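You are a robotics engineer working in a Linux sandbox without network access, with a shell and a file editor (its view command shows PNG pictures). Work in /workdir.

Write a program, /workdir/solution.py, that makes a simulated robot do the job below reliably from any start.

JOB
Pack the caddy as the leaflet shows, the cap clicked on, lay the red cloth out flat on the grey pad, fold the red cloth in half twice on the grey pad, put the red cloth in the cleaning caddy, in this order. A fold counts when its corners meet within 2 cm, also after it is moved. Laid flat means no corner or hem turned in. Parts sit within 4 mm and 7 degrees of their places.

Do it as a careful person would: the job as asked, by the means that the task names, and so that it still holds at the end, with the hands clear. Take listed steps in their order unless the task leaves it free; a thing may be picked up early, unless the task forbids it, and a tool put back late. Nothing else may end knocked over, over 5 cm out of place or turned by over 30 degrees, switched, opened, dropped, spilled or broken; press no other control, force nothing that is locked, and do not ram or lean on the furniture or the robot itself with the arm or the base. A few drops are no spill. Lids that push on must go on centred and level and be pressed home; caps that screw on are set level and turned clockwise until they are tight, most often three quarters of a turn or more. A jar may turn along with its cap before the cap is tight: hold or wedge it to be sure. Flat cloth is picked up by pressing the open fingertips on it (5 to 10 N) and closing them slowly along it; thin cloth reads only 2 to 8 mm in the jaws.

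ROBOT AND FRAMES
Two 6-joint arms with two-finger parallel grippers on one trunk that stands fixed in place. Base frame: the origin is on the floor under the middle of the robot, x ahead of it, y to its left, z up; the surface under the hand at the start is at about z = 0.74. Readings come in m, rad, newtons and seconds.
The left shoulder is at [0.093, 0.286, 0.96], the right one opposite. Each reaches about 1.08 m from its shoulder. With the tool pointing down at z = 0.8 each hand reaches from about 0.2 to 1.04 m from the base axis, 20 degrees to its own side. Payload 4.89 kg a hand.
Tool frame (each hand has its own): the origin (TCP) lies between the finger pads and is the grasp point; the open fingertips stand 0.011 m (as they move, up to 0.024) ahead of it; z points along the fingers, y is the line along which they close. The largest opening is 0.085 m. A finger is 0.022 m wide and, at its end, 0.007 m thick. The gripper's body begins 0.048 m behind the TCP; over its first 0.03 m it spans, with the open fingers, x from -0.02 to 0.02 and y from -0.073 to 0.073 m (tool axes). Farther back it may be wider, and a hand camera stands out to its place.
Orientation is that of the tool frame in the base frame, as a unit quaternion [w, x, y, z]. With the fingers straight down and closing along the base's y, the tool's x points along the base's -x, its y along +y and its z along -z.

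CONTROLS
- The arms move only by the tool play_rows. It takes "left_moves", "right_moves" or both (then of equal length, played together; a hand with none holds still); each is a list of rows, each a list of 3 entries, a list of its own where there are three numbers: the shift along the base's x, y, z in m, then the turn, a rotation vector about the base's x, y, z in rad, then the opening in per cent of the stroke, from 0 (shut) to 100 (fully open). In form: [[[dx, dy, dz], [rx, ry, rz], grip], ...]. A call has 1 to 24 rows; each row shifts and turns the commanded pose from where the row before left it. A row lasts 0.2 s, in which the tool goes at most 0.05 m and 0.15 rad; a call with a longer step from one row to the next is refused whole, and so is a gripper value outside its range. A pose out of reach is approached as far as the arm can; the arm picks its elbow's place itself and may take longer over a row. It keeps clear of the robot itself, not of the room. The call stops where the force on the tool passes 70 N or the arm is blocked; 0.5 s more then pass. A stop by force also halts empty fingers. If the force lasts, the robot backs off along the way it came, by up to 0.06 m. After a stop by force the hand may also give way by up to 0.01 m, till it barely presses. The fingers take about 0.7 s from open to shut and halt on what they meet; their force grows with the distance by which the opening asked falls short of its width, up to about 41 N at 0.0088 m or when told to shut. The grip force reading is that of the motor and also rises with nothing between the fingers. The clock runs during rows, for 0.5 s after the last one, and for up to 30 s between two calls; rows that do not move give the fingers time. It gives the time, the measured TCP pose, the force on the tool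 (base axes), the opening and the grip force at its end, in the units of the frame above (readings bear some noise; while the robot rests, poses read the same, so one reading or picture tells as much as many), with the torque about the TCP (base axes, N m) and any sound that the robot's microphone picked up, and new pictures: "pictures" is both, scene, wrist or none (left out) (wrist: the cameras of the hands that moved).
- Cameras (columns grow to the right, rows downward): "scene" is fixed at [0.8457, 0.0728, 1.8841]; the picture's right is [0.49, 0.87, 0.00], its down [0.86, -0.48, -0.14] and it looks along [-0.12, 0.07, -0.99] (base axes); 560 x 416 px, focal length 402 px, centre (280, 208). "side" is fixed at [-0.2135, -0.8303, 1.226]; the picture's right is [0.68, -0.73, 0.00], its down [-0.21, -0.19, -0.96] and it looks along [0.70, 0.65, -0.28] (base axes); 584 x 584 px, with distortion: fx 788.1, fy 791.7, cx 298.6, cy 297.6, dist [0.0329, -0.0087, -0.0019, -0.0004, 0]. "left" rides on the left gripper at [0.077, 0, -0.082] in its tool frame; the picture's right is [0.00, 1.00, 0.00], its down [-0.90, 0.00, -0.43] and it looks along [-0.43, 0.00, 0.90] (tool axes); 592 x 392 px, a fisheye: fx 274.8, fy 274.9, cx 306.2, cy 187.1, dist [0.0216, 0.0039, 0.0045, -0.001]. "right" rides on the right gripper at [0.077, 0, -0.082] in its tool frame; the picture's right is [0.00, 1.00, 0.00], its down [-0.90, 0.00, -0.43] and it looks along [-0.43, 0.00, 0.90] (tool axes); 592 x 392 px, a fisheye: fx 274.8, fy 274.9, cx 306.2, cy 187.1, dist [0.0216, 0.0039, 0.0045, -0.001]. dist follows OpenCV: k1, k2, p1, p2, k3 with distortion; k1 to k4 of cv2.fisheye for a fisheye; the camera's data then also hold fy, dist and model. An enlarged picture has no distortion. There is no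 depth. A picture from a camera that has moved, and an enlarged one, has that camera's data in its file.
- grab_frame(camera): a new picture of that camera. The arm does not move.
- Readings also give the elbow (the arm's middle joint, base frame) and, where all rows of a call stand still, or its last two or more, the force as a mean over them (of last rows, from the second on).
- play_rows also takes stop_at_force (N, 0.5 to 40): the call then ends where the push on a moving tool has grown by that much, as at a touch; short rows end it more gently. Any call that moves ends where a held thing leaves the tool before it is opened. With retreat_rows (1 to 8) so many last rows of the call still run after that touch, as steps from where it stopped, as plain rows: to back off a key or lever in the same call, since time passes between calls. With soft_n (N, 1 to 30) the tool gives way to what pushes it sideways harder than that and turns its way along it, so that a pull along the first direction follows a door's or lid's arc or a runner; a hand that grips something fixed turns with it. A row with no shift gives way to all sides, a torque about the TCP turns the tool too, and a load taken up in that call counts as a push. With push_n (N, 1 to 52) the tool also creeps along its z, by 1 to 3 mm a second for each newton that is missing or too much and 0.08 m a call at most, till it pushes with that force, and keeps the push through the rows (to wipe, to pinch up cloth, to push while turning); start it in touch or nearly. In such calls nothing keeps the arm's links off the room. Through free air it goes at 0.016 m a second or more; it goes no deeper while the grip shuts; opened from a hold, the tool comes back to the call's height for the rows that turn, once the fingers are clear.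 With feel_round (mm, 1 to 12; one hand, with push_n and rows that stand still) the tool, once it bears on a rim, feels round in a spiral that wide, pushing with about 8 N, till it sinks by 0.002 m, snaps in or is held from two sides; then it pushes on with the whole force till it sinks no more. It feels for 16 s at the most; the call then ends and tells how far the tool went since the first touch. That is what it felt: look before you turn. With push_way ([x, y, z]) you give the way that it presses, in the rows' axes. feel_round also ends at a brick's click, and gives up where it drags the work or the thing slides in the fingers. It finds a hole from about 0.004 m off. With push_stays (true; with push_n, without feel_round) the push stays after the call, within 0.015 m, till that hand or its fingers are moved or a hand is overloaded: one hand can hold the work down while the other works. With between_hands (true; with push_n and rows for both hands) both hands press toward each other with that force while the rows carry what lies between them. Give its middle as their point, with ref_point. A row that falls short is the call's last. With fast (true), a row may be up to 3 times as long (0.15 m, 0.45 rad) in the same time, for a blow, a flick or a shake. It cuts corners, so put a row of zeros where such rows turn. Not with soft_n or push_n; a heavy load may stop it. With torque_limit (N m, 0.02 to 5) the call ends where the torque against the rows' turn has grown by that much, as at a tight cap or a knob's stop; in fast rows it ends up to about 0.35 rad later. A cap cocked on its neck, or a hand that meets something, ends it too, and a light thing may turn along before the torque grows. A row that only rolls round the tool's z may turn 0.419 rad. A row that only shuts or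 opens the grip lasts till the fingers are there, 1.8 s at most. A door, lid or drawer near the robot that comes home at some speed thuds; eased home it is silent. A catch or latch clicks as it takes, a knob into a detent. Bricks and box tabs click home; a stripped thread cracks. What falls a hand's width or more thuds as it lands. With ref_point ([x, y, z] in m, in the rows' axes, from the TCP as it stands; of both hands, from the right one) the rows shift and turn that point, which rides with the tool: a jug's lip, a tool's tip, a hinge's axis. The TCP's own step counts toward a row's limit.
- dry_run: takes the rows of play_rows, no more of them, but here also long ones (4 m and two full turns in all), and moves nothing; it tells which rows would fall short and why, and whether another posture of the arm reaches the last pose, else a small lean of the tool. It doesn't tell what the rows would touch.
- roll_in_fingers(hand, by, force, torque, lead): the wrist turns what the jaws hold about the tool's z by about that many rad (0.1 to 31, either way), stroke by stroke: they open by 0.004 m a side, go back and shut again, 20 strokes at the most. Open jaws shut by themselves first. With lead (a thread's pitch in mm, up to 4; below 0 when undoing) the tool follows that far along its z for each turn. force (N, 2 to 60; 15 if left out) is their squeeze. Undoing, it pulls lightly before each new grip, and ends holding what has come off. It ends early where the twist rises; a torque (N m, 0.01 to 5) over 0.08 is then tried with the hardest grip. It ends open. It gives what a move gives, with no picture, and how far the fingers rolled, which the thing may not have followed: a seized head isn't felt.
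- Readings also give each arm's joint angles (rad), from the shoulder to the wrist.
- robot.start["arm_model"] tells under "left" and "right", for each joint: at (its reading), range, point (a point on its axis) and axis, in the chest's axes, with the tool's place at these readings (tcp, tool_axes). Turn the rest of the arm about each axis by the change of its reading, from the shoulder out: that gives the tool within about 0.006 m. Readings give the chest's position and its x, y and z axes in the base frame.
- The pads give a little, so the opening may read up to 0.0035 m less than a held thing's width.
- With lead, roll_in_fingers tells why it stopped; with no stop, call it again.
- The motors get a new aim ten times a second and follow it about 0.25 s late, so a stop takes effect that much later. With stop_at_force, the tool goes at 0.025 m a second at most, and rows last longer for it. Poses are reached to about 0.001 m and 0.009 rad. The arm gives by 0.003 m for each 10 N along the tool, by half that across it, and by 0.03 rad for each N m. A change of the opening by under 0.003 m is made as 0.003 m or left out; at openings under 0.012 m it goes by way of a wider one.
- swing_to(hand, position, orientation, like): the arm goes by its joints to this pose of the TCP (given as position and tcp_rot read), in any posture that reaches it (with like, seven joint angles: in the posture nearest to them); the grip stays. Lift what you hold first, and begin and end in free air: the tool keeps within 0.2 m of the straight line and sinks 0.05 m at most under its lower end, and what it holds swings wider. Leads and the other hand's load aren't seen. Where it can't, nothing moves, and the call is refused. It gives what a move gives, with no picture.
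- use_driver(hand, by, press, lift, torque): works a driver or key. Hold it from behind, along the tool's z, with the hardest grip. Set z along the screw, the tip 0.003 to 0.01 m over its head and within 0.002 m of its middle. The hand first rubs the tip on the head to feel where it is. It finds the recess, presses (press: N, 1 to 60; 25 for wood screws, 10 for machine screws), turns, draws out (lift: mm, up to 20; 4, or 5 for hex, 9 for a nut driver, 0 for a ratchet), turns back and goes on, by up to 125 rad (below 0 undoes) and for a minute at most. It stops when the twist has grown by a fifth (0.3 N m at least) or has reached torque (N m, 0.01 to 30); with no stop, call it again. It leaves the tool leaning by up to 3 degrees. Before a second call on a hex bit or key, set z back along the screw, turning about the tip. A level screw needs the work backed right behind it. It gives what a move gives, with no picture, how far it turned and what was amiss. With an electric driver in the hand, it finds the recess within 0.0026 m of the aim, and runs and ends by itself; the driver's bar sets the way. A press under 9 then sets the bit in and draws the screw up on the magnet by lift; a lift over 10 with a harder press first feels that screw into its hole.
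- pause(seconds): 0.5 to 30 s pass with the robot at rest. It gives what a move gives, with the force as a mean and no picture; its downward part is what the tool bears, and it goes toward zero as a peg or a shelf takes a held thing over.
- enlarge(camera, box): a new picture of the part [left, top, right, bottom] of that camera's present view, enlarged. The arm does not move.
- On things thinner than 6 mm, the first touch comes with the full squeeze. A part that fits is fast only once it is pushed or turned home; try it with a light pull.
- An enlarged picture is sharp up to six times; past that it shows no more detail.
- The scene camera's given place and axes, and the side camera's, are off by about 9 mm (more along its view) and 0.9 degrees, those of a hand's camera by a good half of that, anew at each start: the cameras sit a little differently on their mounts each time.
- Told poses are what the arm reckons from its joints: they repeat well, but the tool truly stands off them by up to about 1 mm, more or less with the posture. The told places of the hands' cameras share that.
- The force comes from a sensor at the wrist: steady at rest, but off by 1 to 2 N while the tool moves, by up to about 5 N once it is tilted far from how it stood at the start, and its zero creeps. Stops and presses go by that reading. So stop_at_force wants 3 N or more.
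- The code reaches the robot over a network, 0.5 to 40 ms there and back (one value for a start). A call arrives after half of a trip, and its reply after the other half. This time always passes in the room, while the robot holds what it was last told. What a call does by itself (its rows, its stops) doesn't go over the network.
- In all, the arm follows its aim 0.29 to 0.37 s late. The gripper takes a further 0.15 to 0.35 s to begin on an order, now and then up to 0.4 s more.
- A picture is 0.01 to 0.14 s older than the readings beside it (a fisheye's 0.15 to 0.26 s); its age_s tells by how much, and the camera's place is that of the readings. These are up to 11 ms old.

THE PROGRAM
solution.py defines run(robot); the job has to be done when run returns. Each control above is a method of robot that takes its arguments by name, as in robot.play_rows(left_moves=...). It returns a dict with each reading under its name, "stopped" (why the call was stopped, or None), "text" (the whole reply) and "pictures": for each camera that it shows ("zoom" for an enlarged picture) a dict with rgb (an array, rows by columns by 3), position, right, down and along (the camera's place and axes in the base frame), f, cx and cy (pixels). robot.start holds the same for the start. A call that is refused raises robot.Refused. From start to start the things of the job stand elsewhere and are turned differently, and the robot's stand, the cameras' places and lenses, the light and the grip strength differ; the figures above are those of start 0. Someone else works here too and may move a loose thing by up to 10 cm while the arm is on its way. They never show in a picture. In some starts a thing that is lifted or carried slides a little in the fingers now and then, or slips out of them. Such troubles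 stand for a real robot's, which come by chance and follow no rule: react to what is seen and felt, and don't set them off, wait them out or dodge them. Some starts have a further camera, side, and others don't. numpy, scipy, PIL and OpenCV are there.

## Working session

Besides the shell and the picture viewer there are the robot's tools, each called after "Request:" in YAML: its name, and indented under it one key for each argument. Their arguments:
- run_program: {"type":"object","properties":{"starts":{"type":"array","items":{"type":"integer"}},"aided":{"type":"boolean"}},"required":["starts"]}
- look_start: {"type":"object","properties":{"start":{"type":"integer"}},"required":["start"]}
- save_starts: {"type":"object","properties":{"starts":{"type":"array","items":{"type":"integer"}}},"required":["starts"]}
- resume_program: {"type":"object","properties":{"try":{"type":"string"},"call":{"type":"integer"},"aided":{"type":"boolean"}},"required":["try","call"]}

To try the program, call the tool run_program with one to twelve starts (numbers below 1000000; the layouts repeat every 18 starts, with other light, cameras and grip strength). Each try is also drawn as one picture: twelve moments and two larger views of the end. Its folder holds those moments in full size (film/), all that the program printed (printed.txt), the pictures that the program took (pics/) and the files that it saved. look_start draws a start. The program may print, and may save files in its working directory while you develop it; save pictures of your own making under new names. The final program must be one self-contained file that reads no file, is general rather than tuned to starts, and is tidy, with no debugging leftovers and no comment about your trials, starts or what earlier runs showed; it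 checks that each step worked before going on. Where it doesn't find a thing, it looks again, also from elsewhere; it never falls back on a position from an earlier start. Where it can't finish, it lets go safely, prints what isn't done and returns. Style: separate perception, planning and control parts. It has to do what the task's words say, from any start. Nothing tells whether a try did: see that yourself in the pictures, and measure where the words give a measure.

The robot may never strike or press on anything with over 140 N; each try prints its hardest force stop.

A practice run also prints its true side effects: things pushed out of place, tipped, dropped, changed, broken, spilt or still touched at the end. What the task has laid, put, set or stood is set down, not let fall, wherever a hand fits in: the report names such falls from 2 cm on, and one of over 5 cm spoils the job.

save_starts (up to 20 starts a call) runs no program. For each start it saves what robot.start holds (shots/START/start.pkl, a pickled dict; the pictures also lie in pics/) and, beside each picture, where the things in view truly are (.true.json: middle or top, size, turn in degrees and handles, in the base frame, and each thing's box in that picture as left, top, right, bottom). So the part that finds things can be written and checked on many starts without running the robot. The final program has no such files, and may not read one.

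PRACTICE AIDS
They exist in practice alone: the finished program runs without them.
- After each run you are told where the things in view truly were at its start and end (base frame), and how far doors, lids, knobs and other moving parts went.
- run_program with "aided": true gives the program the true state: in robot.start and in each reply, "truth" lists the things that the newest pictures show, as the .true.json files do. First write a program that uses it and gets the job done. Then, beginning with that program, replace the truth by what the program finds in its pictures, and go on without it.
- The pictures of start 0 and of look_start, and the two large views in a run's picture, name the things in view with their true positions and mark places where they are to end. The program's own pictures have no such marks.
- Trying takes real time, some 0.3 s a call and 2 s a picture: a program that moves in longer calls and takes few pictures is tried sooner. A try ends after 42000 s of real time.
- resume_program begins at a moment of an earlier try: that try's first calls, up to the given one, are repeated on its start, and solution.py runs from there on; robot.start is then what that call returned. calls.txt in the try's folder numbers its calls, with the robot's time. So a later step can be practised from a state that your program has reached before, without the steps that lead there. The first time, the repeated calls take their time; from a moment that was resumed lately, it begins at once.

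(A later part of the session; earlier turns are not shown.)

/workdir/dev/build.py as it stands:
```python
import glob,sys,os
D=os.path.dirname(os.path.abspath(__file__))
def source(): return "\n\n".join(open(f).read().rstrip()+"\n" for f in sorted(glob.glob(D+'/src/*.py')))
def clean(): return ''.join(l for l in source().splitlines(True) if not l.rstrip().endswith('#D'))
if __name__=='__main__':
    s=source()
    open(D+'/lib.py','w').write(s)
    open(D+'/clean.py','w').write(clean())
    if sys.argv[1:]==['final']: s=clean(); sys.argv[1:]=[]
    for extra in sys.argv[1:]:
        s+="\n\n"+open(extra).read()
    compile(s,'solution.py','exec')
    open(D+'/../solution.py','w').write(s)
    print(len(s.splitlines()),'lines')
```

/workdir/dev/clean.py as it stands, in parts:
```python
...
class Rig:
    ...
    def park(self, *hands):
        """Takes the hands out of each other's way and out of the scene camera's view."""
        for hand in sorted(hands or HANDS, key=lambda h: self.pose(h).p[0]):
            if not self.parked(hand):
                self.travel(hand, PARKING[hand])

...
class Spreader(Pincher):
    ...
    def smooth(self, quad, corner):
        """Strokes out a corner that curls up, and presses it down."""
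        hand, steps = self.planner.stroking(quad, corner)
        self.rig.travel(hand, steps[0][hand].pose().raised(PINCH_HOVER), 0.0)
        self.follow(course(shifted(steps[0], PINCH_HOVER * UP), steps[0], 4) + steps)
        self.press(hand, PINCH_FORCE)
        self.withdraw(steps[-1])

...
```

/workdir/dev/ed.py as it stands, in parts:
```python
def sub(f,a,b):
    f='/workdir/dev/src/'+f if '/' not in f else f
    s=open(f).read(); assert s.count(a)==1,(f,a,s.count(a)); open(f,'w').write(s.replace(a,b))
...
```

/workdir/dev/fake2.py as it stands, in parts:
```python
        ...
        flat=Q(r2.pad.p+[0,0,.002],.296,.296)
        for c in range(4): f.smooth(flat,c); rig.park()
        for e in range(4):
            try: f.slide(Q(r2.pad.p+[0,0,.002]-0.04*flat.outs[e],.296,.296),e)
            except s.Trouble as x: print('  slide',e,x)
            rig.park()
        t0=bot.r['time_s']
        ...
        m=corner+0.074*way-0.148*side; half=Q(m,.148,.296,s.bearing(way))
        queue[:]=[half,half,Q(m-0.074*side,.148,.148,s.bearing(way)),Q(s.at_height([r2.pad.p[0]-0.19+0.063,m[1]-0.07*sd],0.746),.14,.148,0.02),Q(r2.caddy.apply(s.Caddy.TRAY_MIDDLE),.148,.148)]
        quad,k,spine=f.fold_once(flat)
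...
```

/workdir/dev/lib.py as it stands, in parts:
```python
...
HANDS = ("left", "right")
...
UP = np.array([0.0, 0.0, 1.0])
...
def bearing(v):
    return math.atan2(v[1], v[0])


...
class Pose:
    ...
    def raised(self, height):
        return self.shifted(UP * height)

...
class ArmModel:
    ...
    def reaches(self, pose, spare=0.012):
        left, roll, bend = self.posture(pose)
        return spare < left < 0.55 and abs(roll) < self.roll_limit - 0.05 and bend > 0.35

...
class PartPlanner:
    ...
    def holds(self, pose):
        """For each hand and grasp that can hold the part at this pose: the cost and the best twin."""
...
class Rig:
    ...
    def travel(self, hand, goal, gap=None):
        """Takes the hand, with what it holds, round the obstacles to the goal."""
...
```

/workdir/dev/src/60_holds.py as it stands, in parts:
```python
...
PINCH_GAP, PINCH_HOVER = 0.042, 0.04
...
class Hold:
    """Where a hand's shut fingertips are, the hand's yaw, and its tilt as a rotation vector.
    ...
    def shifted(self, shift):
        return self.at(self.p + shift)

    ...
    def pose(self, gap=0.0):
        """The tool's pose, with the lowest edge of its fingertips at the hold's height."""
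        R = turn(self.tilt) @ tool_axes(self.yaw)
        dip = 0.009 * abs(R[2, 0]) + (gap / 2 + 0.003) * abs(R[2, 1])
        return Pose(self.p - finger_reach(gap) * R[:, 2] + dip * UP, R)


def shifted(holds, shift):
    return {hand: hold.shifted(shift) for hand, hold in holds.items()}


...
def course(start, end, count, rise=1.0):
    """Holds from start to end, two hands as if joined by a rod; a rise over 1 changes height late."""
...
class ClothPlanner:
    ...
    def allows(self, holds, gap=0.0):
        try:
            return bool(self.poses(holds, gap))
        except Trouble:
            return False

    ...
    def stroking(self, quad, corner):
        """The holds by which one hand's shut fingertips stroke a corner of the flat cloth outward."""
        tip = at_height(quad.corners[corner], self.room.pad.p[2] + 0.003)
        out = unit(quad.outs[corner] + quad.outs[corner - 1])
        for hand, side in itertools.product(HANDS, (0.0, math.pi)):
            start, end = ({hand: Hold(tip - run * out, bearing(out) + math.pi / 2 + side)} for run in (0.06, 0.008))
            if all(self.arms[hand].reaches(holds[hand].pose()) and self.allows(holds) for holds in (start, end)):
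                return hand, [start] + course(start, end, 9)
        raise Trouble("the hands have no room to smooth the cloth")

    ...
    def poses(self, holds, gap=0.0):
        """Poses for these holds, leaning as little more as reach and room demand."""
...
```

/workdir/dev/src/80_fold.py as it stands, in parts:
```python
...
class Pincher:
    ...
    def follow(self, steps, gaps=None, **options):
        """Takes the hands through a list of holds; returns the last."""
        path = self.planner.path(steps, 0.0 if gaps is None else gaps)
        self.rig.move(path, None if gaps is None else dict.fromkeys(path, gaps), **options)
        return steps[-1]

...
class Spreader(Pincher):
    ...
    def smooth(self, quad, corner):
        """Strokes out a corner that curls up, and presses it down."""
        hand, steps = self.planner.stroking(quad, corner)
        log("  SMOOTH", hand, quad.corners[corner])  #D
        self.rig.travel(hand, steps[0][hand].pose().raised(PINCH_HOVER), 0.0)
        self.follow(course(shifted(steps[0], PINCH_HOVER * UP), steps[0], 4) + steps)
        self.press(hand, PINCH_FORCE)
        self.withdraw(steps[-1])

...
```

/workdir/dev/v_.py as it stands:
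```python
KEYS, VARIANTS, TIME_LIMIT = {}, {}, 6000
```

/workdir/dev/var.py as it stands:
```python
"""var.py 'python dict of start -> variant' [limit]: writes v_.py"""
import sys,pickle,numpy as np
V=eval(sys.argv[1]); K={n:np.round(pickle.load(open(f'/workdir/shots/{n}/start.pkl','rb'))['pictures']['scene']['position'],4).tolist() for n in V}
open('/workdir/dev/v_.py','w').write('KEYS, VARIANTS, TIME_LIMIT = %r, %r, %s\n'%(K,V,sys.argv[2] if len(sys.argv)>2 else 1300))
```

```bash
cd /workdir/dev; python3 - <<'EOF'
s=open('fake2.py').read()
s=s.replace("        for c in range(4): f.smooth(flat,c); rig.park()\n","""        for c in range(4):
            try: f.smooth(flat,c)
            except s.Trouble as x: print('  smooth',c,x)
            rig.park()
""")
open('fake2.py','w').write(s)
EOF
python3 fake2.py 0 1 5 9 11 17; grep -n "blue\|easy_pose\|lowest\|\.red\b" clean.py | head -20; cat src/50_kin.py
```

```text
0 [0.78  0.015 0.744] left TROUBLE the hands have no room to shove the folded cloth [('stow', 'hold = self.take_folded(quad, aside)'), ('take_folded', 'self.shove(quad, depth)'), ('shove', 'rig, (hand, steps) = self.rig, self.planner.shoving(quad, de')]
  smooth 1 the hands have no room to smooth the cloth
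1 [ 0.78  -0.135  0.744] right TROUBLE the hands have no room to shove the folded cloth [('stow', 'hold = self.take_folded(quad, aside)'), ('take_folded', 'self.shove(quad, depth)'), ('shove', 'rig, (hand, steps) = self.rig, self.planner.shoving(quad, de')]
  smooth 0 the hands have no room to smooth the cloth
  smooth 1 the hands have no room to smooth the cloth
5 [ 0.83  -0.085  0.744] right TROUBLE the hands have no room to shove the folded cloth [('stow', 'hold = self.take_folded(quad, aside)'), ('take_folded', 'self.shove(quad, depth)'), ('shove', 'rig, (hand, steps) = self.rig, self.planner.shoving(quad, de')]
  smooth 1 the hands have no room to smooth the cloth
9 [ 0.78  -0.035  0.744] right TROUBLE the hands have no room to shove the folded cloth [('stow', 'hold = self.take_folded(quad, aside)'), ('take_folded', 'self.shove(quad, depth)'), ('shove', 'rig, (hand, steps) = self.rig, self.planner.shoving(quad, de')]
  smooth 0 the hands have no room to smooth the cloth
11 [0.78  0.065 0.744] left TROUBLE the hands have no room to shove the folded cloth [('stow', 'hold = self.take_folded(quad, aside)'), ('take_folded', 'self.shove(quad, depth)'), ('shove', 'rig, (hand, steps) = self.rig, self.planner.shoving(quad, de')]
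  smooth 0 the hands have no room to smooth the cloth
  smooth 1 the hands have no room to smooth the cloth
17 [ 0.83  -0.035  0.744] right TROUBLE the hands have no room to shove the folded cloth [('stow', 'hold = self.take_folded(quad, aside)'), ('take_folded', 'self.shove(quad, depth)'), ('shove', 'rig, (hand, steps) = self.rig, self.planner.shoving(quad, de')]
296:        red, blue = logs[..., 0] - logs[..., 1], logs[..., 2] - logs[..., 1]
299:        self.green = (red < -0.15) & (red > -0.5) & (blue < -0.05) & (blue > -0.3)
300:        self.blue = (blue > 0.12) & (red < -0.35)
301:        self.yellow = (blue < -0.85) & (red > 0.0)
302:        self.wood = (red > 0.06) & (red < 0.5) & (blue < -0.22) & (blue > -0.85)
303:        self.red = (red > 0.6) & (blue > -0.3)
304:        self.pink = (red > 0.17) & (blue > -0.2)
305:        self.rosy = (red > 0.1) & (blue > -0.2)
306:        self.grey = (np.abs(red + 0.01) < 0.13) & (blue > -0.11) & (blue < 0.25)
746:    def lowest(self, pose):
798:                     "blue", BLUISH, [UP], label=(-0.033, 0.018)),
865:    least, bridge = {"white": (0.015, 0.0), "red": (0.009, 0.0), "blue": (0.004, 0.05),
1263:    def easy_pose(self, point, yaw=None, least=0.0, spare=0.02):
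1626:        """The tool's pose, with the lowest edge of its fingertips at the hold's height."""
2566:                lowest = placed_balls(ready, STROKE)[:, 2].min()
2567:                ready = rig.arms[hand].drawn_in(ready.raised(max(self.room.table + 0.16 - lowest, 0.03)))
# ======================================================================================
# Planning: what the arms reach and what they would touch
# ======================================================================================

def finger_reach(gap):
    """How far the fingertips stand ahead of the TCP at this opening."""
    return 0.024 - 0.013 * (min(gap, STROKE) / STROKE) ** 2.4


@functools.lru_cache(maxsize=64)
def hand_balls(gap):
    """Balls (x, y, z, radius) that fill the gripper and its camera, in tool axes."""
    tip, side = finger_reach(gap), gap / 2
    balls = [(0.0, 0.0, z, 0.041) for z in (-0.095, -0.13, -0.17, -0.21, -0.25)]
    balls += [(0.084, 0.0, -0.095, 0.024), (0.055, 0.0, -0.11, 0.014), (-0.04, 0.0, -0.085, 0.02),
              (0.0, 0.0, -0.068, 0.022)]
    for y in (1, -1):
        for x in (0.006, -0.006):
            balls += [(x, y * (side + 0.004), tip - back, 0.005) for back in (0.005, 0.014)]
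        balls += [(0.0, y * (side + 0.007), tip - 0.03, 0.012),
                  (0.0, y * (side + 0.014), tip - 0.05, 0.017),
                  (0.0, y * (0.034 + side * 0.5), -0.055, 0.02),
                  (0.0, y * 0.048, -0.08, 0.022)]
    return np.array(balls)


def placed_balls(tool, gap):
    balls = hand_balls(round(gap, 3))
    return np.column_stack([tool.apply(balls[:, :3]), balls[:, 3]])


def ball_gap(a, b):
    """The least free distance between two sets of balls."""
    if not len(a) or not len(b):
        return 1.0
    return float((cdist(a[:, :3], b[:, :3]) - a[:, 3:] - b[:, 3]).min())


class ArmModel:
    """Closed-form posture of one arm for a tool pose, with the elbow up."""

    def __init__(self, model, chest):
        point, axis = np.array(model["point"]), np.array(model["axis"])
        across = unit(axis[1])
        in_plane = np.eye(3) - np.outer(across, across)
        self.base = chest + point[0]
        self.offset = (point[5] - point[0]) @ across
        self.upper = np.linalg.norm(in_plane @ (point[3] - point[1]))
        self.fore = np.linalg.norm(in_plane @ (point[4] - point[3]))
        self.link = abs((point[6] - point[5]) @ unit(axis[5]))
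        self.hand = abs((np.array(model["tcp"]) - point[5]) @ unit(axis[6]))
        self.roll_limit = model["range"][6][1]

    def wrist(self, pose):
        """The wrist's place, its link's direction, the axis across the arm, the forearm's end."""
        ax, ay, az = pose.R[:, 2]
        wrist = pose.p - self.hand * pose.R[:, 2] - self.base
        radius = max(math.hypot(wrist[0], wrist[1]), abs(self.offset) + 1e-3)
        swing = bearing(wrist) - math.asin(self.offset / radius)
        cx, cy = -math.sin(swing), math.cos(swing)
        link = np.array([-az * cy, az * cx, ax * cy - ay * cx])
        across = np.array([cx, cy, 0.0])
        return wrist, link, across, wrist - self.link * unit(link) - self.offset * across

    def posture(self, pose):
        """Spare length of the arm (m), roll of the wrist, its bend off the singular pose."""
        _, link, _, joint = self.wrist(pose)
        roll = math.atan2(link @ pose.R[:, 1], -link @ pose.R[:, 0])
        return self.upper + self.fore - np.linalg.norm(joint), roll, np.linalg.norm(link)

    def roll(self, pose):
        return self.posture(pose)[1]

    def reaches(self, pose, spare=0.012):
        left, roll, bend = self.posture(pose)
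        return spare < left < 0.55 and abs(roll) < self.roll_limit - 0.05 and bend > 0.35

    def balls(self, pose, gap):
        """Balls that fill the hand, the wrist and the arm."""
        wrist, link, across, joint = self.wrist(pose)
        link = unit(link)
        span = min(np.linalg.norm(joint), self.upper + self.fore - 1e-6)
        along = (span ** 2 + self.upper ** 2 - self.fore ** 2) / (2 * span)
        elbow = unit(joint) * along + np.cross(unit(joint), across) * math.sqrt(
            max(self.upper ** 2 - along ** 2, 0.0))
        inward = self.offset * across
        bend = wrist - self.link * link
        links = ((wrist, bend - 0.02 * link, 0.042, 4), (bend, joint - 0.15 * inward, 0.042, 5),
                 (joint, elbow, 0.045, 9), (elbow, elbow + inward * 1.1, 0.062, 4),
                 (elbow + inward, inward, 0.06, 7))
        parts = [np.column_stack([np.linspace(a, b, n) + self.base, np.full(n, r)])
                 for a, b, r, n in links]
        return np.vstack([placed_balls(pose, gap)] + parts)

    def rolled(self, point, along, roll):
        """The pose at this point, with the fingers along this direction and the wrist at this roll."""
        link = unit(self.wrist(Pose(point, np.column_stack([along] * 3)))[1])
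        x = -math.cos(roll) * link - math.sin(roll) * np.cross(along, link)
        return Pose(point, np.column_stack([x, np.cross(along, x), along]))

    def drawn_in(self, pose, least=0.0):
        """The pose, shifted toward the arm's base by that much or as far as it takes to reach it."""
        spare, roll, _ = self.posture(pose)
        if spare > 0.006 and not least:
            return pose
        inward = unit(at_height(self.base - pose.p, 0.0))
        for shift in np.arange(least, 0.5, 0.01):
            near = self.rolled(pose.p + shift * inward, pose.R[:, 2], roll)
            if self.posture(near)[0] > 0.006:
                break
        return near

    def outward(self, point):
        """The heading in which the hand points when the arm stretches to this point."""
        away = np.asarray(point)[:2] - self.base[:2]
        return bearing(away) - 0.5 * math.asin(self.offset / np.linalg.norm(away))

    def easy_pose(self, point, yaw=None, least=0.0, spare=0.02):
        """The most upright pose at this point that the arm reaches."""
        yaw = self.outward(point) if yaw is None else yaw
        for lean in np.arange(least, 1.45, 0.03):
            pose = Pose(point, tool_axes(yaw, lean))
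            if self.reaches(pose, spare):
                return pose
        return None
```

```bash
cd /workdir/dev; sed -i 's/-0.19+0.063,m\[1\]/-0.19+0.055,m[1]/' fake2.py; time python3 fake2.py 0 1 2 3 4 5 6 7 8 9 10 11 12 13 14 15 16 17
```

```text
0 [0.78  0.015 0.744] left ok 106 s
  smooth 1 the hands have no room to smooth the cloth
1 [ 0.78  -0.135  0.744] right ok 111 s
  smooth 1 the hands have no room to smooth the cloth
2 [ 0.78  -0.035  0.744] right ok 110 s
  smooth 1 the hands have no room to smooth the cloth
3 [ 0.78  -0.035  0.744] right ok 110 s
4 [0.78  0.015 0.744] left ok 106 s
  smooth 0 the hands have no room to smooth the cloth
  smooth 1 the hands have no room to smooth the cloth
5 [ 0.83  -0.085  0.744] right ok 110 s
  smooth 0 the hands have no room to smooth the cloth
  smooth 1 the hands have no room to smooth the cloth
6 [ 0.83  -0.085  0.744] right ok 110 s
7 [0.78  0.015 0.744] left ok 106 s
  smooth 1 the hands have no room to smooth the cloth
8 [ 0.78  -0.035  0.744] right ok 110 s
  smooth 1 the hands have no room to smooth the cloth
9 [ 0.78  -0.035  0.744] right ok 110 s
10 [0.78  0.015 0.744] left ok 106 s
  smooth 0 the hands have no room to smooth the cloth
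11 [0.78  0.065 0.744] left ok 106 s
  smooth 1 the hands have no room to smooth the cloth
12 [ 0.78  -0.035  0.744] right ok 110 s
  smooth 1 the hands have no room to smooth the cloth
13 [ 0.78  -0.035  0.744] right ok 110 s
  smooth 0 the hands have no room to smooth the cloth
14 [0.78  0.065 0.744] left ok 106 s
  smooth 1 the hands have no room to smooth the cloth
15 [ 0.78  -0.135  0.744] right ok 111 s
  smooth 1 the hands have no room to smooth the cloth
16 [ 0.78  -0.035  0.744] right ok 110 s
  smooth 0 the hands have no room to smooth the cloth
  smooth 1 the hands have no room to smooth the cloth
17 [ 0.83  -0.035  0.744] right ok 110 s
real	0m34.811s
user	0m34.764s
sys	0m0.220s
```

```bash
cd /workdir/dev; python3 - <<'EOF'
from ed import *
sub('src/60_holds.py','''        for hand, side in itertools.product(HANDS, (0.0, math.pi)):
            start, end = ({hand: Hold(tip - run * out, bearing(out) + math.pi / 2 + side)} for run in (0.06, 0.008))
            if all(self.arms[hand].reaches(holds[hand].pose()) and self.allows(holds) for holds in (start, end)):
                return hand, [start] + course(start, end, 9)
''','''        hands = sorted(HANDS, key=lambda hand: np.linalg.norm(tip - self.arms[hand].base))
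        for hand, side in itertools.product(hands, (-math.pi / 2, math.pi / 2)):
            start, end = ({hand: Hold(tip - run * out, bearing(out) + side)} for run in (0.06, 0.008))
            if all(map(self.allows, (shifted(start, PINCH_HOVER * UP), start, end, shifted(end, PINCH_HOVER * UP)))):
                return hand, [start] + course(start, end, 9)
''')
sub('src/80_fold.py','''        self.rig.travel(hand, steps[0][hand].pose().raised(PINCH_HOVER), 0.0)
        self.follow(course(shifted(steps[0], PINCH_HOVER * UP), steps[0], 4) + steps)
''','''        above = shifted(steps[0], PINCH_HOVER * UP)
        self.rig.travel(hand, self.planner.poses(above)[hand], 0.0)
        self.follow(course(above, steps[0], 4) + steps)
''')
EOF
cat ed.py; python3 build.py dbg.py v_.py;  time python3 fake2.py 0 1 5 9 11 17
```

```text
def sub(f,a,b):
    f='/workdir/dev/src/'+f if '/' not in f else f
    s=open(f).read(); assert s.count(a)==1,(f,a,s.count(a)); open(f,'w').write(s.replace(a,b))
def between(f,a,b,new):
    f='/workdir/dev/src/'+f if '/' not in f else f
    s=open(f).read(); i=s.index(a); j=s.index(b,i+1) if b else len(s); open(f,'w').write(s[:i]+new+s[j:])
3299 lines
0 [0.78  0.015 0.744] left ok 106 s
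1 [ 0.78  -0.135  0.744] right ok 111 s
5 [ 0.83  -0.085  0.744] right ok 110 s
9 [ 0.78  -0.035  0.744] right ok 110 s
11 [0.78  0.065 0.744] left ok 106 s
17 [ 0.83  -0.035  0.744] right ok 110 s
real	0m12.322s
user	0m12.382s
sys	0m0.128s
```

```bash
cd /workdir/runs; ls; grep -H "CHECKPOINT" 043_*/log.txt 031_*/log.txt | cut -c1-150 | grep "brush\|flat\|fold\|stow"
```

```text
002_start1
003_start1
004_start1
005_start0
005_start3
005_start4
005_start9
006_start0
007_start0
008_start1
008_start11
008_start18
008_start22
008_start35
008_start5
009_start0
009_start1
009_start2
009_start3
010_start0
010_start10
010_start11
010_start12
010_start13
010_start3
010_start4
010_start5
010_start6
010_start7
010_start8
010_start9
011_start13
012_start13
013_start12
013_start13
013_start3
013_start4
013_start8
013_start9
014_start13
015_start13
016_start13
017_start13
018_start13
019_start13
020_start13
021_start13
022_start13
023_start13
024_start13
025_start13
026_start0
026_start10
026_start3
026_start4
026_start5
026_start8
027_start0
027_start10
027_start3
027_start4
027_start5
027_start8
028_start5
029_start5
030_start0
030_start1
030_start11
030_start12
030_start14
030_start15
030_start16
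030_start17
030_start2
030_start4
030_start6
030_start7
031_start0
031_start1
031_start10
031_start12
031_start13
031_start17
031_start2
031_start3
031_start5
031_start6
031_start8
031_start9
032_start9
033_start9
034_start9
035_start9
036_start9
037_start9
038_start9
039_start9
040_start9
041_start9
042_start9
043_start36
043_start37
043_start38
043_start39
044_start9
045_start9
046_start9
043_start37/log.txt:CHECKPOINT brush t 443.2 pics 75 real 865
043_start37/log.txt:CHECKPOINT flat t 595.6 pics 89 real 1417
043_start37/log.txt:CHECKPOINT fold1 t 650.6 pics 92 real 1633
043_start37/log.txt:CHECKPOINT flat t 1046.4 pics 120 real 3381
043_start37/log.txt:CHECKPOINT fold1 t 1100.6 pics 123 real 3551
043_start37/log.txt:CHECKPOINT fold2 t 1162.7 pics 127 real 3783
043_start37/log.txt:CHECKPOINT flat t 1799.3 pics 179 real 5971
043_start37/log.txt:CHECKPOINT fold1 t 1856.2 pics 182 real 6207
043_start38/log.txt:CHECKPOINT brush t 303.2 pics 55 real 602
031_start0/log.txt:CHECKPOINT brush t 316.0 pics 55 real 821
031_start1/log.txt:CHECKPOINT brush t 422.6 pics 69 real 1133
031_start1/log.txt:CHECKPOINT flat t 724.6 pics 93 real 3228
031_start1/log.txt:CHECKPOINT fold1 t 780.5 pics 96 real 3651
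031_start1/log.txt:CHECKPOINT fold2 t 845.9 pics 100 real 4321
031_start10/log.txt:CHECKPOINT brush t 309.3 pics 57 real 777
031_start10/log.txt:CHECKPOINT flat t 530.9 pics 73 real 2166
031_start10/log.txt:CHECKPOINT fold1 t 591.5 pics 76 real 2695
031_start12/log.txt:CHECKPOINT brush t 350.7 pics 62 real 943
031_start12/log.txt:CHECKPOINT flat t 656.1 pics 84 real 3395
031_start12/log.txt:CHECKPOINT fold1 t 714.1 pics 87 real 3845
031_start12/log.txt:CHECKPOINT fold2 t 811.6 pics 91 real 4920
031_start13/log.txt:CHECKPOINT brush t 357.2 pics 63 real 956
031_start17/log.txt:CHECKPOINT brush t 362.1 pics 61 real 931
031_start2/log.txt:CHECKPOINT brush t 321.9 pics 56 real 859
031_start3/log.txt:CHECKPOINT brush t 333.3 pics 57 real 869
031_start3/log.txt:CHECKPOINT flat t 476.6 pics 70 real 1721
031_start3/log.txt:CHECKPOINT fold1 t 542.4 pics 73 real 2136
031_start3/log.txt:CHECKPOINT fold2 t 601.8 pics 77 real 2753
031_start5/log.txt:CHECKPOINT brush t 343.2 pics 62 real 883
031_start6/log.txt:CHECKPOINT brush t 394.5 pics 68 real 1007
031_start8/log.txt:CHECKPOINT brush t 539.2 pics 79 real 1530
031_start8/log.txt:CHECKPOINT flat t 693.6 pics 92 real 2581
031_start8/log.txt:CHECKPOINT fold1 t 751.2 pics 95 real 3073
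031_start8/log.txt:CHECKPOINT fold2 t 815.9 pics 99 real 3687
031_start9/log.txt:CHECKPOINT brush t 322.9 pics 55 real 853
031_start9/log.txt:CHECKPOINT flat t 467.3 pics 68 real 1713
031_start9/log.txt:CHECKPOINT fold1 t 529.9 pics 71 real 2084
031_start9/log.txt:CHECKPOINT fold2 t 601.9 pics 75 real 2816
```

```bash
cd /workdir/dev; python3 var.py '{}' 7500; python3 build.py dbg.py v_.py; cp -r src /workdir/v/src_ctx16a
```

```text
3299 lines
```

Request:
run_program:
  starts: [36,39,40,41,42,43,44,46,47,48,51,53]
  aided: true

```text
start 36: the program ran to its end; ended at 602 s after 348 calls; force stops 0; side effects: none; picture: runs/047_start36/film.png
truly, at the start (base frame, m): mister bottle middle [0.941, 0.324, 0.803], turned 94.0 degrees; felt eraser middle [1.09, 0.382, 0.782], turned -89.0 degrees; dusting brush middle [0.65, 0.346, 0.748], turned 19.0 degrees; mister cap middle [0.953, 0.391, 0.756], turned -151.0 degrees; red cloth middle [0.791, 0.266, 0.763], its own corners [[0.757, 0.362, 0.745], [0.829, 0.303, 0.746], [0.745, 0.141, 0.745], [0.738, 0.3, 0.745]], 21% lying open; grey pad top [0.78, 0.015, 0.744], turned -90.0 degrees; cleaning caddy top [0.739, -0.295, 0.746], turned -90.0 degrees; cleaning caddy middle [0.77, -0.295, 0.761], turned -90.0 degrees
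truly, at the end (base frame, m): mister bottle middle [0.875, -0.231, 0.811], turned 111.0 degrees; felt eraser middle [0.873, -0.302, 0.79], turned 89.0 degrees; dusting brush middle [0.791, -0.365, 0.773], turned -128.0 degrees; mister cap middle [0.875, -0.231, 0.864], turned -142.0 degrees; red cloth middle [0.791, 0.266, 0.763], its own corners [[0.757, 0.362, 0.745], [0.829, 0.303, 0.746], [0.745, 0.141, 0.745], [0.738, 0.3, 0.745]], 21% lying open; grey pad top [0.78, 0.015, 0.744], turned -90.0 degrees; cleaning caddy top [0.738, -0.298, 0.746], turned -91.0 degrees
Trying again, as stopped in row 4 (left hand): the held thing left the tool; the commanded pose is now the measured one.
Trying again, as stopped in row 23 (right hand): the held thing left the tool; the commanded pose is now the measured one.
Giving up, as the dusting brush does not get into its place.
Not done: pack the dusting brush, lay the cloth flat, fold it once, fold it again, put it in the caddy.

start 39: the program ran to its end; ended at 769 s after 436 calls; force stops 0; side effects: none; picture: runs/047_start39/film.png
truly, at the start (base frame, m): mister bottle middle [0.936, 0.342, 0.803], turned -80.0 degrees; felt eraser middle [0.865, 0.233, 0.782], turned -20.0 degrees; dusting brush middle [0.635, 0.234, 0.748], turned 0.0 degrees; mister cap middle [0.938, 0.273, 0.756], turned 91.0 degrees; red cloth middle [0.752, 0.245, 0.761], its own corners [[0.73, 0.343, 0.741], [0.803, 0.286, 0.745], [0.703, 0.123, 0.745], [0.709, 0.281, 0.741]], 24% lying open; grey pad top [0.78, -0.035, 0.744], turned -90.0 degrees; cleaning caddy top [0.739, -0.345, 0.746], turned -90.0 degrees; cleaning caddy middle [0.77, -0.345, 0.761], turned -90.0 degrees
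truly, at the end (base frame, m): mister bottle middle [0.875, -0.277, 0.811], turned -46.0 degrees; felt eraser middle [0.875, -0.348, 0.79], turned -90.0 degrees; dusting brush middle [0.875, -0.418, 0.816], turned 90.0 degrees; mister cap middle [0.875, -0.277, 0.864], turned 123.0 degrees; red cloth middle [0.74, -0.338, 0.75], its own corners [[0.671, -0.414, 0.751], [0.68, -0.415, 0.747], [0.669, -0.404, 0.751], [0.673, -0.404, 0.751]], 27% lying open; grey pad top [0.78, -0.035, 0.744], turned -90.0 degrees; cleaning caddy top [0.739, -0.345, 0.746], turned -90.0 degrees
Trying again, as stopped in row 11 (left hand): the held thing left the tool; the commanded pose is now the measured one.
Trying again, as the fingers did not catch the cloth.
The job is done.

start 40: the program ran to its end; ended at 1561 s after 736 calls; force stops 1, the hardest at 84 N; side effects: none; picture: runs/047_start40/film.png
truly, at the start (base frame, m): mister bottle middle [0.999, 0.258, 0.803], turned 115.0 degrees; felt eraser middle [0.88, 0.371, 0.782], turned 124.0 degrees; dusting brush middle [0.647, 0.316, 0.748], turned 2.0 degrees; mister cap middle [0.874, 0.462, 0.756], turned 97.0 degrees; red cloth middle [0.792, 0.27, 0.763], its own corners [[0.771, 0.365, 0.745], [0.838, 0.308, 0.743], [0.728, 0.152, 0.745], [0.765, 0.315, 0.785]], 16% lying open; grey pad top [0.78, 0.015, 0.744], turned -90.0 degrees; cleaning caddy top [0.739, -0.295, 0.746], turned -90.0 degrees; cleaning caddy middle [0.77, -0.295, 0.761], turned -90.0 degrees
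truly, at the end (base frame, m): mister bottle middle [0.874, -0.228, 0.811], turned 121.0 degrees; felt eraser middle [0.875, -0.299, 0.79], turned -90.0 degrees; dusting brush middle [0.876, -0.368, 0.816], turned 90.0 degrees; mister cap middle [0.874, -0.228, 0.864], turned 130.0 degrees; red cloth middle [0.733, 0.034, 0.75], its own corners [[0.707, -0.099, 0.752], [0.86, -0.104, 0.75], [0.801, 0.173, 0.745], [0.652, 0.175, 0.754]], 67% lying open; grey pad top [0.78, 0.015, 0.744], turned -90.0 degrees; cleaning caddy top [0.738, -0.295, 0.746], turned -90.0 degrees; cleaning caddy middle [0.77, -0.295, 0.761], turned -90.0 degrees
Trying again, as stopped in row 2 (left hand): the force on the tool passed its limit at 84 N (the readings are from after the stop); the commanded pose is now the measured one.
Starting afresh with the cloth, as the fold is not neat: its outline is ragged.
Starting afresh with the cloth, as the robot refused a move: row 1 steps farther than a row can; nothing moved.
Not done: lay the cloth flat, fold it once, fold it again, put it in the caddy.

start 41: the program ran to its end; ended at 944 s after 499 calls; force stops 0; side effects: none; picture: runs/047_start41/film.png
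truly, at the start (base frame, m): mister bottle middle [0.967, 0.272, 0.803], turned -65.0 degrees; felt eraser middle [0.939, 0.184, 0.782], turned 85.0 degrees; dusting brush middle [0.707, 0.253, 0.748], turned -3.0 degrees; mister cap middle [0.895, 0.136, 0.756], turned 79.0 degrees; red cloth middle [0.798, 0.196, 0.758], its own corners [[0.782, 0.296, 0.741], [0.85, 0.235, 0.748], [0.751, 0.074, 0.745], [0.76, 0.241, 0.743]], 24% lying open; grey pad top [0.83, -0.085, 0.744], turned -90.0 degrees; cleaning caddy top [0.789, -0.395, 0.746], turned -90.0 degrees; cleaning caddy middle [0.82, -0.395, 0.761], turned -90.0 degrees
truly, at the end (base frame, m): mister bottle middle [0.925, -0.328, 0.811], turned -173.0 degrees; felt eraser middle [0.926, -0.398, 0.79], turned -90.0 degrees; dusting brush middle [0.926, -0.468, 0.815], turned 90.0 degrees; mister cap middle [0.925, -0.328, 0.864], turned 109.0 degrees; red cloth middle [0.787, -0.384, 0.751], its own corners [[0.73, -0.462, 0.748], [0.728, -0.462, 0.75], [0.723, -0.458, 0.752], [0.725, -0.451, 0.753]], 26% lying open; grey pad top [0.83, -0.085, 0.744], turned -90.0 degrees; cleaning caddy top [0.788, -0.395, 0.746], turned -90.0 degrees
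Starting afresh with the cloth, as the fold is not neat: its outline is ragged.
The job is done.

start 42: the program ran to its end; ended at 1590 s after 741 calls; force stops 0; side effects: cd cloth is still touched; picture: runs/047_start42/film.png
truly, at the start (base frame, m): mister bottle middle [0.945, 0.193, 0.803], turned -67.0 degrees; felt eraser middle [0.959, 0.279, 0.782], turned -77.0 degrees; dusting brush middle [0.708, 0.223, 0.748], turned 1.0 degrees; mister cap middle [0.919, 0.388, 0.756], turned 164.0 degrees; red cloth middle [0.85, 0.258, 0.76], its own corners [[0.792, 0.339, 0.741], [0.877, 0.307, 0.749], [0.859, 0.12, 0.741], [0.786, 0.29, 0.745]], 26% lying open; grey pad top [0.83, -0.085, 0.744], turned -90.0 degrees; cleaning caddy top [0.789, -0.395, 0.746], turned -90.0 degrees
truly, at the end (base frame, m): mister bottle middle [0.925, -0.328, 0.811], turned 59.0 degrees; felt eraser middle [0.925, -0.399, 0.79], turned 90.0 degrees; dusting brush middle [0.925, -0.468, 0.816], turned 90.0 degrees; mister cap middle [0.925, -0.328, 0.864], turned 121.0 degrees; red cloth middle [0.69, -0.005, 0.748], its own corners [[0.638, 0.078, 0.743], [0.629, 0.06, 0.738], [0.632, 0.065, 0.739], [0.645, 0.065, 0.755]], 26% lying open; grey pad top [0.83, -0.085, 0.744], turned -90.0 degrees; cleaning caddy top [0.789, -0.395, 0.746], turned -90.0 degrees
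Starting afresh with the cloth, as the cloth does not lie inside the tray.
Not done: put it in the caddy.

start 43: the program ran to its end; ended at 1449 s after 725 calls; force stops 0; side effects: none; picture: runs/047_start43/film.png
truly, at the start (base frame, m): mister bottle middle [0.86, 0.266, 0.803], turned 30.0 degrees; felt eraser middle [0.989, 0.389, 0.782], turned -93.0 degrees; dusting brush middle [0.661, 0.312, 0.748], turned 9.0 degrees; mister cap middle [0.877, 0.404, 0.756], turned 154.0 degrees; red cloth middle [0.764, 0.298, 0.761], its own corners [[0.737, 0.383, 0.741], [0.808, 0.341, 0.748], [0.71, 0.19, 0.746], [0.729, 0.348, 0.743]], 23% lying open; grey pad top [0.78, 0.015, 0.744], turned -90.0 degrees; cleaning caddy top [0.739, -0.295, 0.746], turned -90.0 degrees; cleaning caddy middle [0.77, -0.295, 0.761], turned -90.0 degrees
truly, at the end (base frame, m): mister bottle middle [0.875, -0.227, 0.811], turned 67.0 degrees; felt eraser middle [0.876, -0.298, 0.79], turned 90.0 degrees; dusting brush middle [0.876, -0.368, 0.816], turned 90.0 degrees; mister cap middle [0.875, -0.227, 0.864], turned -172.0 degrees; red cloth middle [0.745, -0.298, 0.752], its own corners [[0.803, -0.371, 0.759], [0.787, -0.362, 0.755], [0.816, -0.361, 0.754], [0.82, -0.357, 0.747]], 25% lying open; grey pad top [0.78, 0.015, 0.744], turned -90.0 degrees; cleaning caddy top [0.739, -0.295, 0.746], turned -90.0 degrees
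Trying again, as no hand can take the mister cap where it is.
Starting afresh with the cloth, as the folded cloth does not come to the table's edge.
The job is done.

start 44: the program ran to its end; ended at 471 s after 277 calls; force stops 0; side effects: none; picture: runs/047_start44/film.png
truly, at the start (base frame, m): mister bottle middle [0.982, 0.238, 0.803], turned -127.0 degrees; felt eraser middle [0.891, 0.192, 0.782], turned -32.0 degrees; dusting brush middle [0.643, 0.287, 0.748], turned 11.0 degrees; mister cap middle [0.912, 0.309, 0.756], turned -84.0 degrees; red cloth middle [0.76, 0.238, 0.76], its own corners [[0.737, 0.321, 0.741], [0.808, 0.281, 0.748], [0.702, 0.123, 0.745], [0.725, 0.29, 0.743]], 25% lying open; grey pad top [0.78, -0.035, 0.744], turned -90.0 degrees; cleaning caddy top [0.739, -0.345, 0.746], turned -90.0 degrees; cleaning caddy middle [0.77, -0.345, 0.761], turned -90.0 degrees
truly, at the end (base frame, m): mister bottle middle [0.874, -0.277, 0.811], turned -81.0 degrees; felt eraser middle [0.891, 0.192, 0.782], turned -32.0 degrees; dusting brush middle [0.643, 0.287, 0.748], turned 11.0 degrees; mister cap middle [0.912, 0.309, 0.756], turned -84.0 degrees; red cloth middle [0.76, 0.238, 0.76], its own corners [[0.737, 0.321, 0.741], [0.808, 0.281, 0.748], [0.702, 0.123, 0.745], [0.725, 0.29, 0.743]], 25% lying open; grey pad top [0.78, -0.035, 0.744], turned -90.0 degrees; cleaning caddy top [0.738, -0.345, 0.746], turned -90.0 degrees
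Trying again, as stopped in row 9 (right hand): the held thing left the tool; the commanded pose is now the measured one.
Trying again, as stopped in row 4 (right hand): the held thing left the tool; the commanded pose is now the measured one.
Giving up, as the mister bottle does not get into its place.
Not done: pack the mister bottle, pack the mister cap, pack the felt eraser, pack the dusting brush, lay the cloth flat, fold it once, fold it again, put it in the caddy.

start 46: the program ran to its end; ended at 1664 s after 896 calls; force stops 0; side effects: cd cloth is still touched; picture: runs/047_start46/film.png
truly, at the start (base frame, m): mister bottle middle [0.904, 0.381, 0.803], turned -39.0 degrees; felt eraser middle [1.005, 0.337, 0.782], turned 83.0 degrees; dusting brush middle [0.634, 0.266, 0.748], turned 2.0 degrees; mister cap middle [0.741, 0.447, 0.756], turned -2.0 degrees; red cloth middle [0.806, 0.258, 0.763], its own corners [[0.811, 0.343, 0.742], [0.863, 0.288, 0.743], [0.719, 0.168, 0.745], [0.787, 0.323, 0.743]], 24% lying open; grey pad top [0.78, 0.015, 0.744], turned -90.0 degrees; cleaning caddy top [0.739, -0.295, 0.746], turned -90.0 degrees; cleaning caddy middle [0.77, -0.295, 0.761], turned -90.0 degrees
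truly, at the end (base frame, m): mister bottle middle [0.875, -0.227, 0.811], turned 99.0 degrees; felt eraser middle [0.875, -0.298, 0.79], turned 90.0 degrees; dusting brush middle [0.875, -0.367, 0.816], turned 90.0 degrees; mister cap middle [0.875, -0.227, 0.864], turned 51.0 degrees; red cloth middle [0.682, 0.034, 0.753], its own corners [[0.661, -0.084, 0.753], [0.636, -0.087, 0.763], [0.832, 0.045, 0.751], [0.67, 0.187, 0.745]], 43% lying open; grey pad top [0.78, 0.015, 0.744], turned -90.0 degrees; cleaning caddy top [0.738, -0.295, 0.746], turned -90.0 degrees; caddy leaflet middle [1.092, 0.061, 0.873], turned -89.0 degrees; cleaning caddy middle [0.77, -0.295, 0.761], turned -90.0 degrees
Trying again, as stopped in row 20 (left hand): the held thing left the tool; the commanded pose is now the measured one.
Trying again, as the mister bottle is not where it was seen.
Trying again, as the mister bottle is not where it was seen.
Trying again, as no free way for the hand.
Trying again, as no free way for the hand.
Trying again, as no free way for the hand.
Trying again, as the fingers met something on their way to the mister bottle.
Trying again, as stopped in row 9 (right hand): the held thing left the tool; the commanded pose is now the measured one.
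Trying again, as the fingers do not hold the mister cap.
Trying again, as the fingers do not hold the felt eraser.
Trying again, as stopped in row 6 (left hand): the held thing left the tool; the commanded pose is now the measured one.
Starting afresh with the cloth, as the robot refused a move: row 1 steps farther than a row can; nothing moved.
Starting afresh with the cloth, as the robot refused a move: row 1 steps farther than a row can; nothing moved.
Not done: lay the cloth flat, fold it once, fold it again, put it in the caddy.

start 47: the program ran to its end; ended at 1538 s after 732 calls; force stops 0; side effects: cd cloth is still touched; picture: runs/047_start47/film.png
truly, at the start (base frame, m): mister bottle middle [0.923, 0.381, 0.803], turned -102.0 degrees; felt eraser middle [0.848, 0.353, 0.782], turned -20.0 degrees; dusting brush middle [0.648, 0.343, 0.748], turned 10.0 degrees; mister cap middle [0.951, 0.454, 0.756], turned 2.0 degrees; red cloth middle [0.761, 0.42, 0.761], its own corners [[0.736, 0.497, 0.741], [0.81, 0.466, 0.748], [0.704, 0.312, 0.741], [0.726, 0.472, 0.756]], 24% lying open; grey pad top [0.78, 0.065, 0.744], turned -90.0 degrees; cleaning caddy top [0.739, -0.245, 0.746], turned -90.0 degrees; cleaning caddy middle [0.77, -0.245, 0.761], turned -90.0 degrees
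truly, at the end (base frame, m): mister bottle middle [0.874, -0.178, 0.811], turned -148.0 degrees; felt eraser middle [0.875, -0.249, 0.79], turned -90.0 degrees; dusting brush middle [0.875, -0.317, 0.816], turned 90.0 degrees; mister cap middle [0.874, -0.178, 0.864], turned 11.0 degrees; red cloth middle [0.673, 0.097, 0.755], its own corners [[0.787, 0.201, 0.77], [0.645, 0.21, 0.762], [0.599, -0.045, 0.756], [0.764, -0.003, 0.745]], 44% lying open; grey pad top [0.78, 0.065, 0.744], turned -90.0 degrees; cleaning caddy top [0.739, -0.245, 0.746], turned -90.0 degrees; cleaning caddy middle [0.77, -0.245, 0.761], turned -90.0 degrees
Starting afresh with the cloth, as the folded cloth does not come to the table's edge.
Not done: lay the cloth flat, fold it once, fold it again, put it in the caddy.

start 48: the program ran to its end; ended at 1606 s after 784 calls; force stops 0; side effects: cd cloth is still touched; picture: runs/047_start48/film.png
truly, at the start (base frame, m): mister bottle middle [0.935, 0.408, 0.803], turned 85.0 degrees; felt eraser middle [0.944, 0.192, 0.782], turned -40.0 degrees; dusting brush middle [0.67, 0.219, 0.748], turned -2.0 degrees; mister cap middle [0.855, 0.239, 0.756], turned 142.0 degrees; red cloth middle [0.763, 0.275, 0.763], its own corners [[0.725, 0.362, 0.741], [0.812, 0.322, 0.746], [0.712, 0.166, 0.741], [0.714, 0.314, 0.741]], 21% lying open; grey pad top [0.78, -0.035, 0.744], turned -90.0 degrees; cleaning caddy top [0.739, -0.345, 0.746], turned -90.0 degrees; cleaning caddy middle [0.77, -0.345, 0.761], turned -90.0 degrees
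truly, at the end (base frame, m): mister bottle middle [0.876, -0.277, 0.811], turned -10.0 degrees; felt eraser middle [0.875, -0.348, 0.79], turned -91.0 degrees; dusting brush middle [0.876, -0.417, 0.816], turned 90.0 degrees; mister cap middle [0.876, -0.277, 0.864], turned -175.0 degrees; red cloth middle [0.943, 0.046, 1.023], its own corners [[0.968, -0.083, 1.111], [0.925, 0.123, 0.996], [0.996, 0.147, 0.896], [0.972, -0.031, 0.942]], 14% lying open; grey pad top [0.78, -0.035, 0.744], turned -90.0 degrees; cleaning caddy top [0.738, -0.345, 0.746], turned -90.0 degrees; caddy leaflet middle [1.145, -0.018, 0.873], turned -92.0 degrees
Starting afresh with the cloth, as the cloth does not lie inside the tray.
Not done: lay the cloth flat, fold it once, fold it again, put it in the caddy.

start 51: the program ran to its end; ended at 1511 s after 722 calls; force stops 0; side effects: cd cloth is still touched; picture: runs/047_start51/film.png
truly, at the start (base frame, m): mister bottle middle [0.899, 0.187, 0.803], turned -171.0 degrees; felt eraser middle [0.865, 0.321, 0.782], turned 153.0 degrees; dusting brush middle [0.67, 0.141, 0.748], turned -2.0 degrees; mister cap middle [0.928, 0.096, 0.756], turned 155.0 degrees; red cloth middle [0.785, 0.144, 0.76], its own corners [[0.76, 0.228, 0.741], [0.833, 0.201, 0.749], [0.728, 0.027, 0.745], [0.72, 0.173, 0.742]], 22% lying open; grey pad top [0.78, -0.135, 0.744], turned -90.0 degrees; cleaning caddy top [0.739, -0.445, 0.746], turned -90.0 degrees; cleaning caddy middle [0.77, -0.445, 0.761], turned -90.0 degrees
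truly, at the end (base frame, m): mister bottle middle [0.875, -0.377, 0.811], turned -117.0 degrees; felt eraser middle [0.875, -0.449, 0.79], turned 90.0 degrees; dusting brush middle [0.875, -0.517, 0.816], turned 90.0 degrees; mister cap middle [0.875, -0.377, 0.864], turned -170.0 degrees; red cloth middle [0.691, -0.111, 0.75], its own corners [[0.655, -0.229, 0.781], [0.807, -0.208, 0.754], [0.777, 0.045, 0.76], [0.665, 0.01, 0.745]], 55% lying open; grey pad top [0.78, -0.135, 0.744], turned -90.0 degrees; cleaning caddy top [0.739, -0.445, 0.746], turned -90.0 degrees; cleaning caddy middle [0.77, -0.445, 0.761], turned -90.0 degrees; caddy leaflet middle [1.119, -0.136, 0.873], turned -92.0 degrees
Starting afresh with the cloth, as the folded cloth does not come to the table's edge.
Not done: lay the cloth flat, fold it once, fold it again, put it in the caddy.

start 53: the program ran to its end; ended at 742 s after 410 calls; force stops 0; side effects: none; picture: runs/047_start53/film.png
truly, at the start (base frame, m): mister bottle middle [0.934, 0.249, 0.803], turned 88.0 degrees; felt eraser middle [0.935, 0.324, 0.782], turned 151.0 degrees; dusting brush middle [0.71, 0.229, 0.748], turned -12.0 degrees; mister cap middle [1.045, 0.284, 0.756], turned 84.0 degrees; red cloth middle [0.838, 0.253, 0.76], its own corners [[0.816, 0.359, 0.744], [0.872, 0.284, 0.748], [0.784, 0.141, 0.745], [0.799, 0.302, 0.755]], 22% lying open; grey pad top [0.83, -0.035, 0.744], turned -90.0 degrees; cleaning caddy top [0.789, -0.345, 0.746], turned -90.0 degrees
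truly, at the end (base frame, m): mister bottle middle [0.926, -0.277, 0.811], turned -10.0 degrees; felt eraser middle [0.926, -0.347, 0.79], turned 90.0 degrees; dusting brush middle [0.925, -0.417, 0.816], turned 90.0 degrees; mister cap middle [0.926, -0.277, 0.864], turned -22.0 degrees; red cloth middle [0.79, -0.347, 0.75], its own corners [[0.719, -0.413, 0.749], [0.726, -0.421, 0.749], [0.723, -0.422, 0.747], [0.723, -0.412, 0.754]], 27% lying open; grey pad top [0.83, -0.035, 0.744], turned -90.0 degrees; cleaning caddy top [0.788, -0.345, 0.746], turned -90.0 degrees
The job is done.
```

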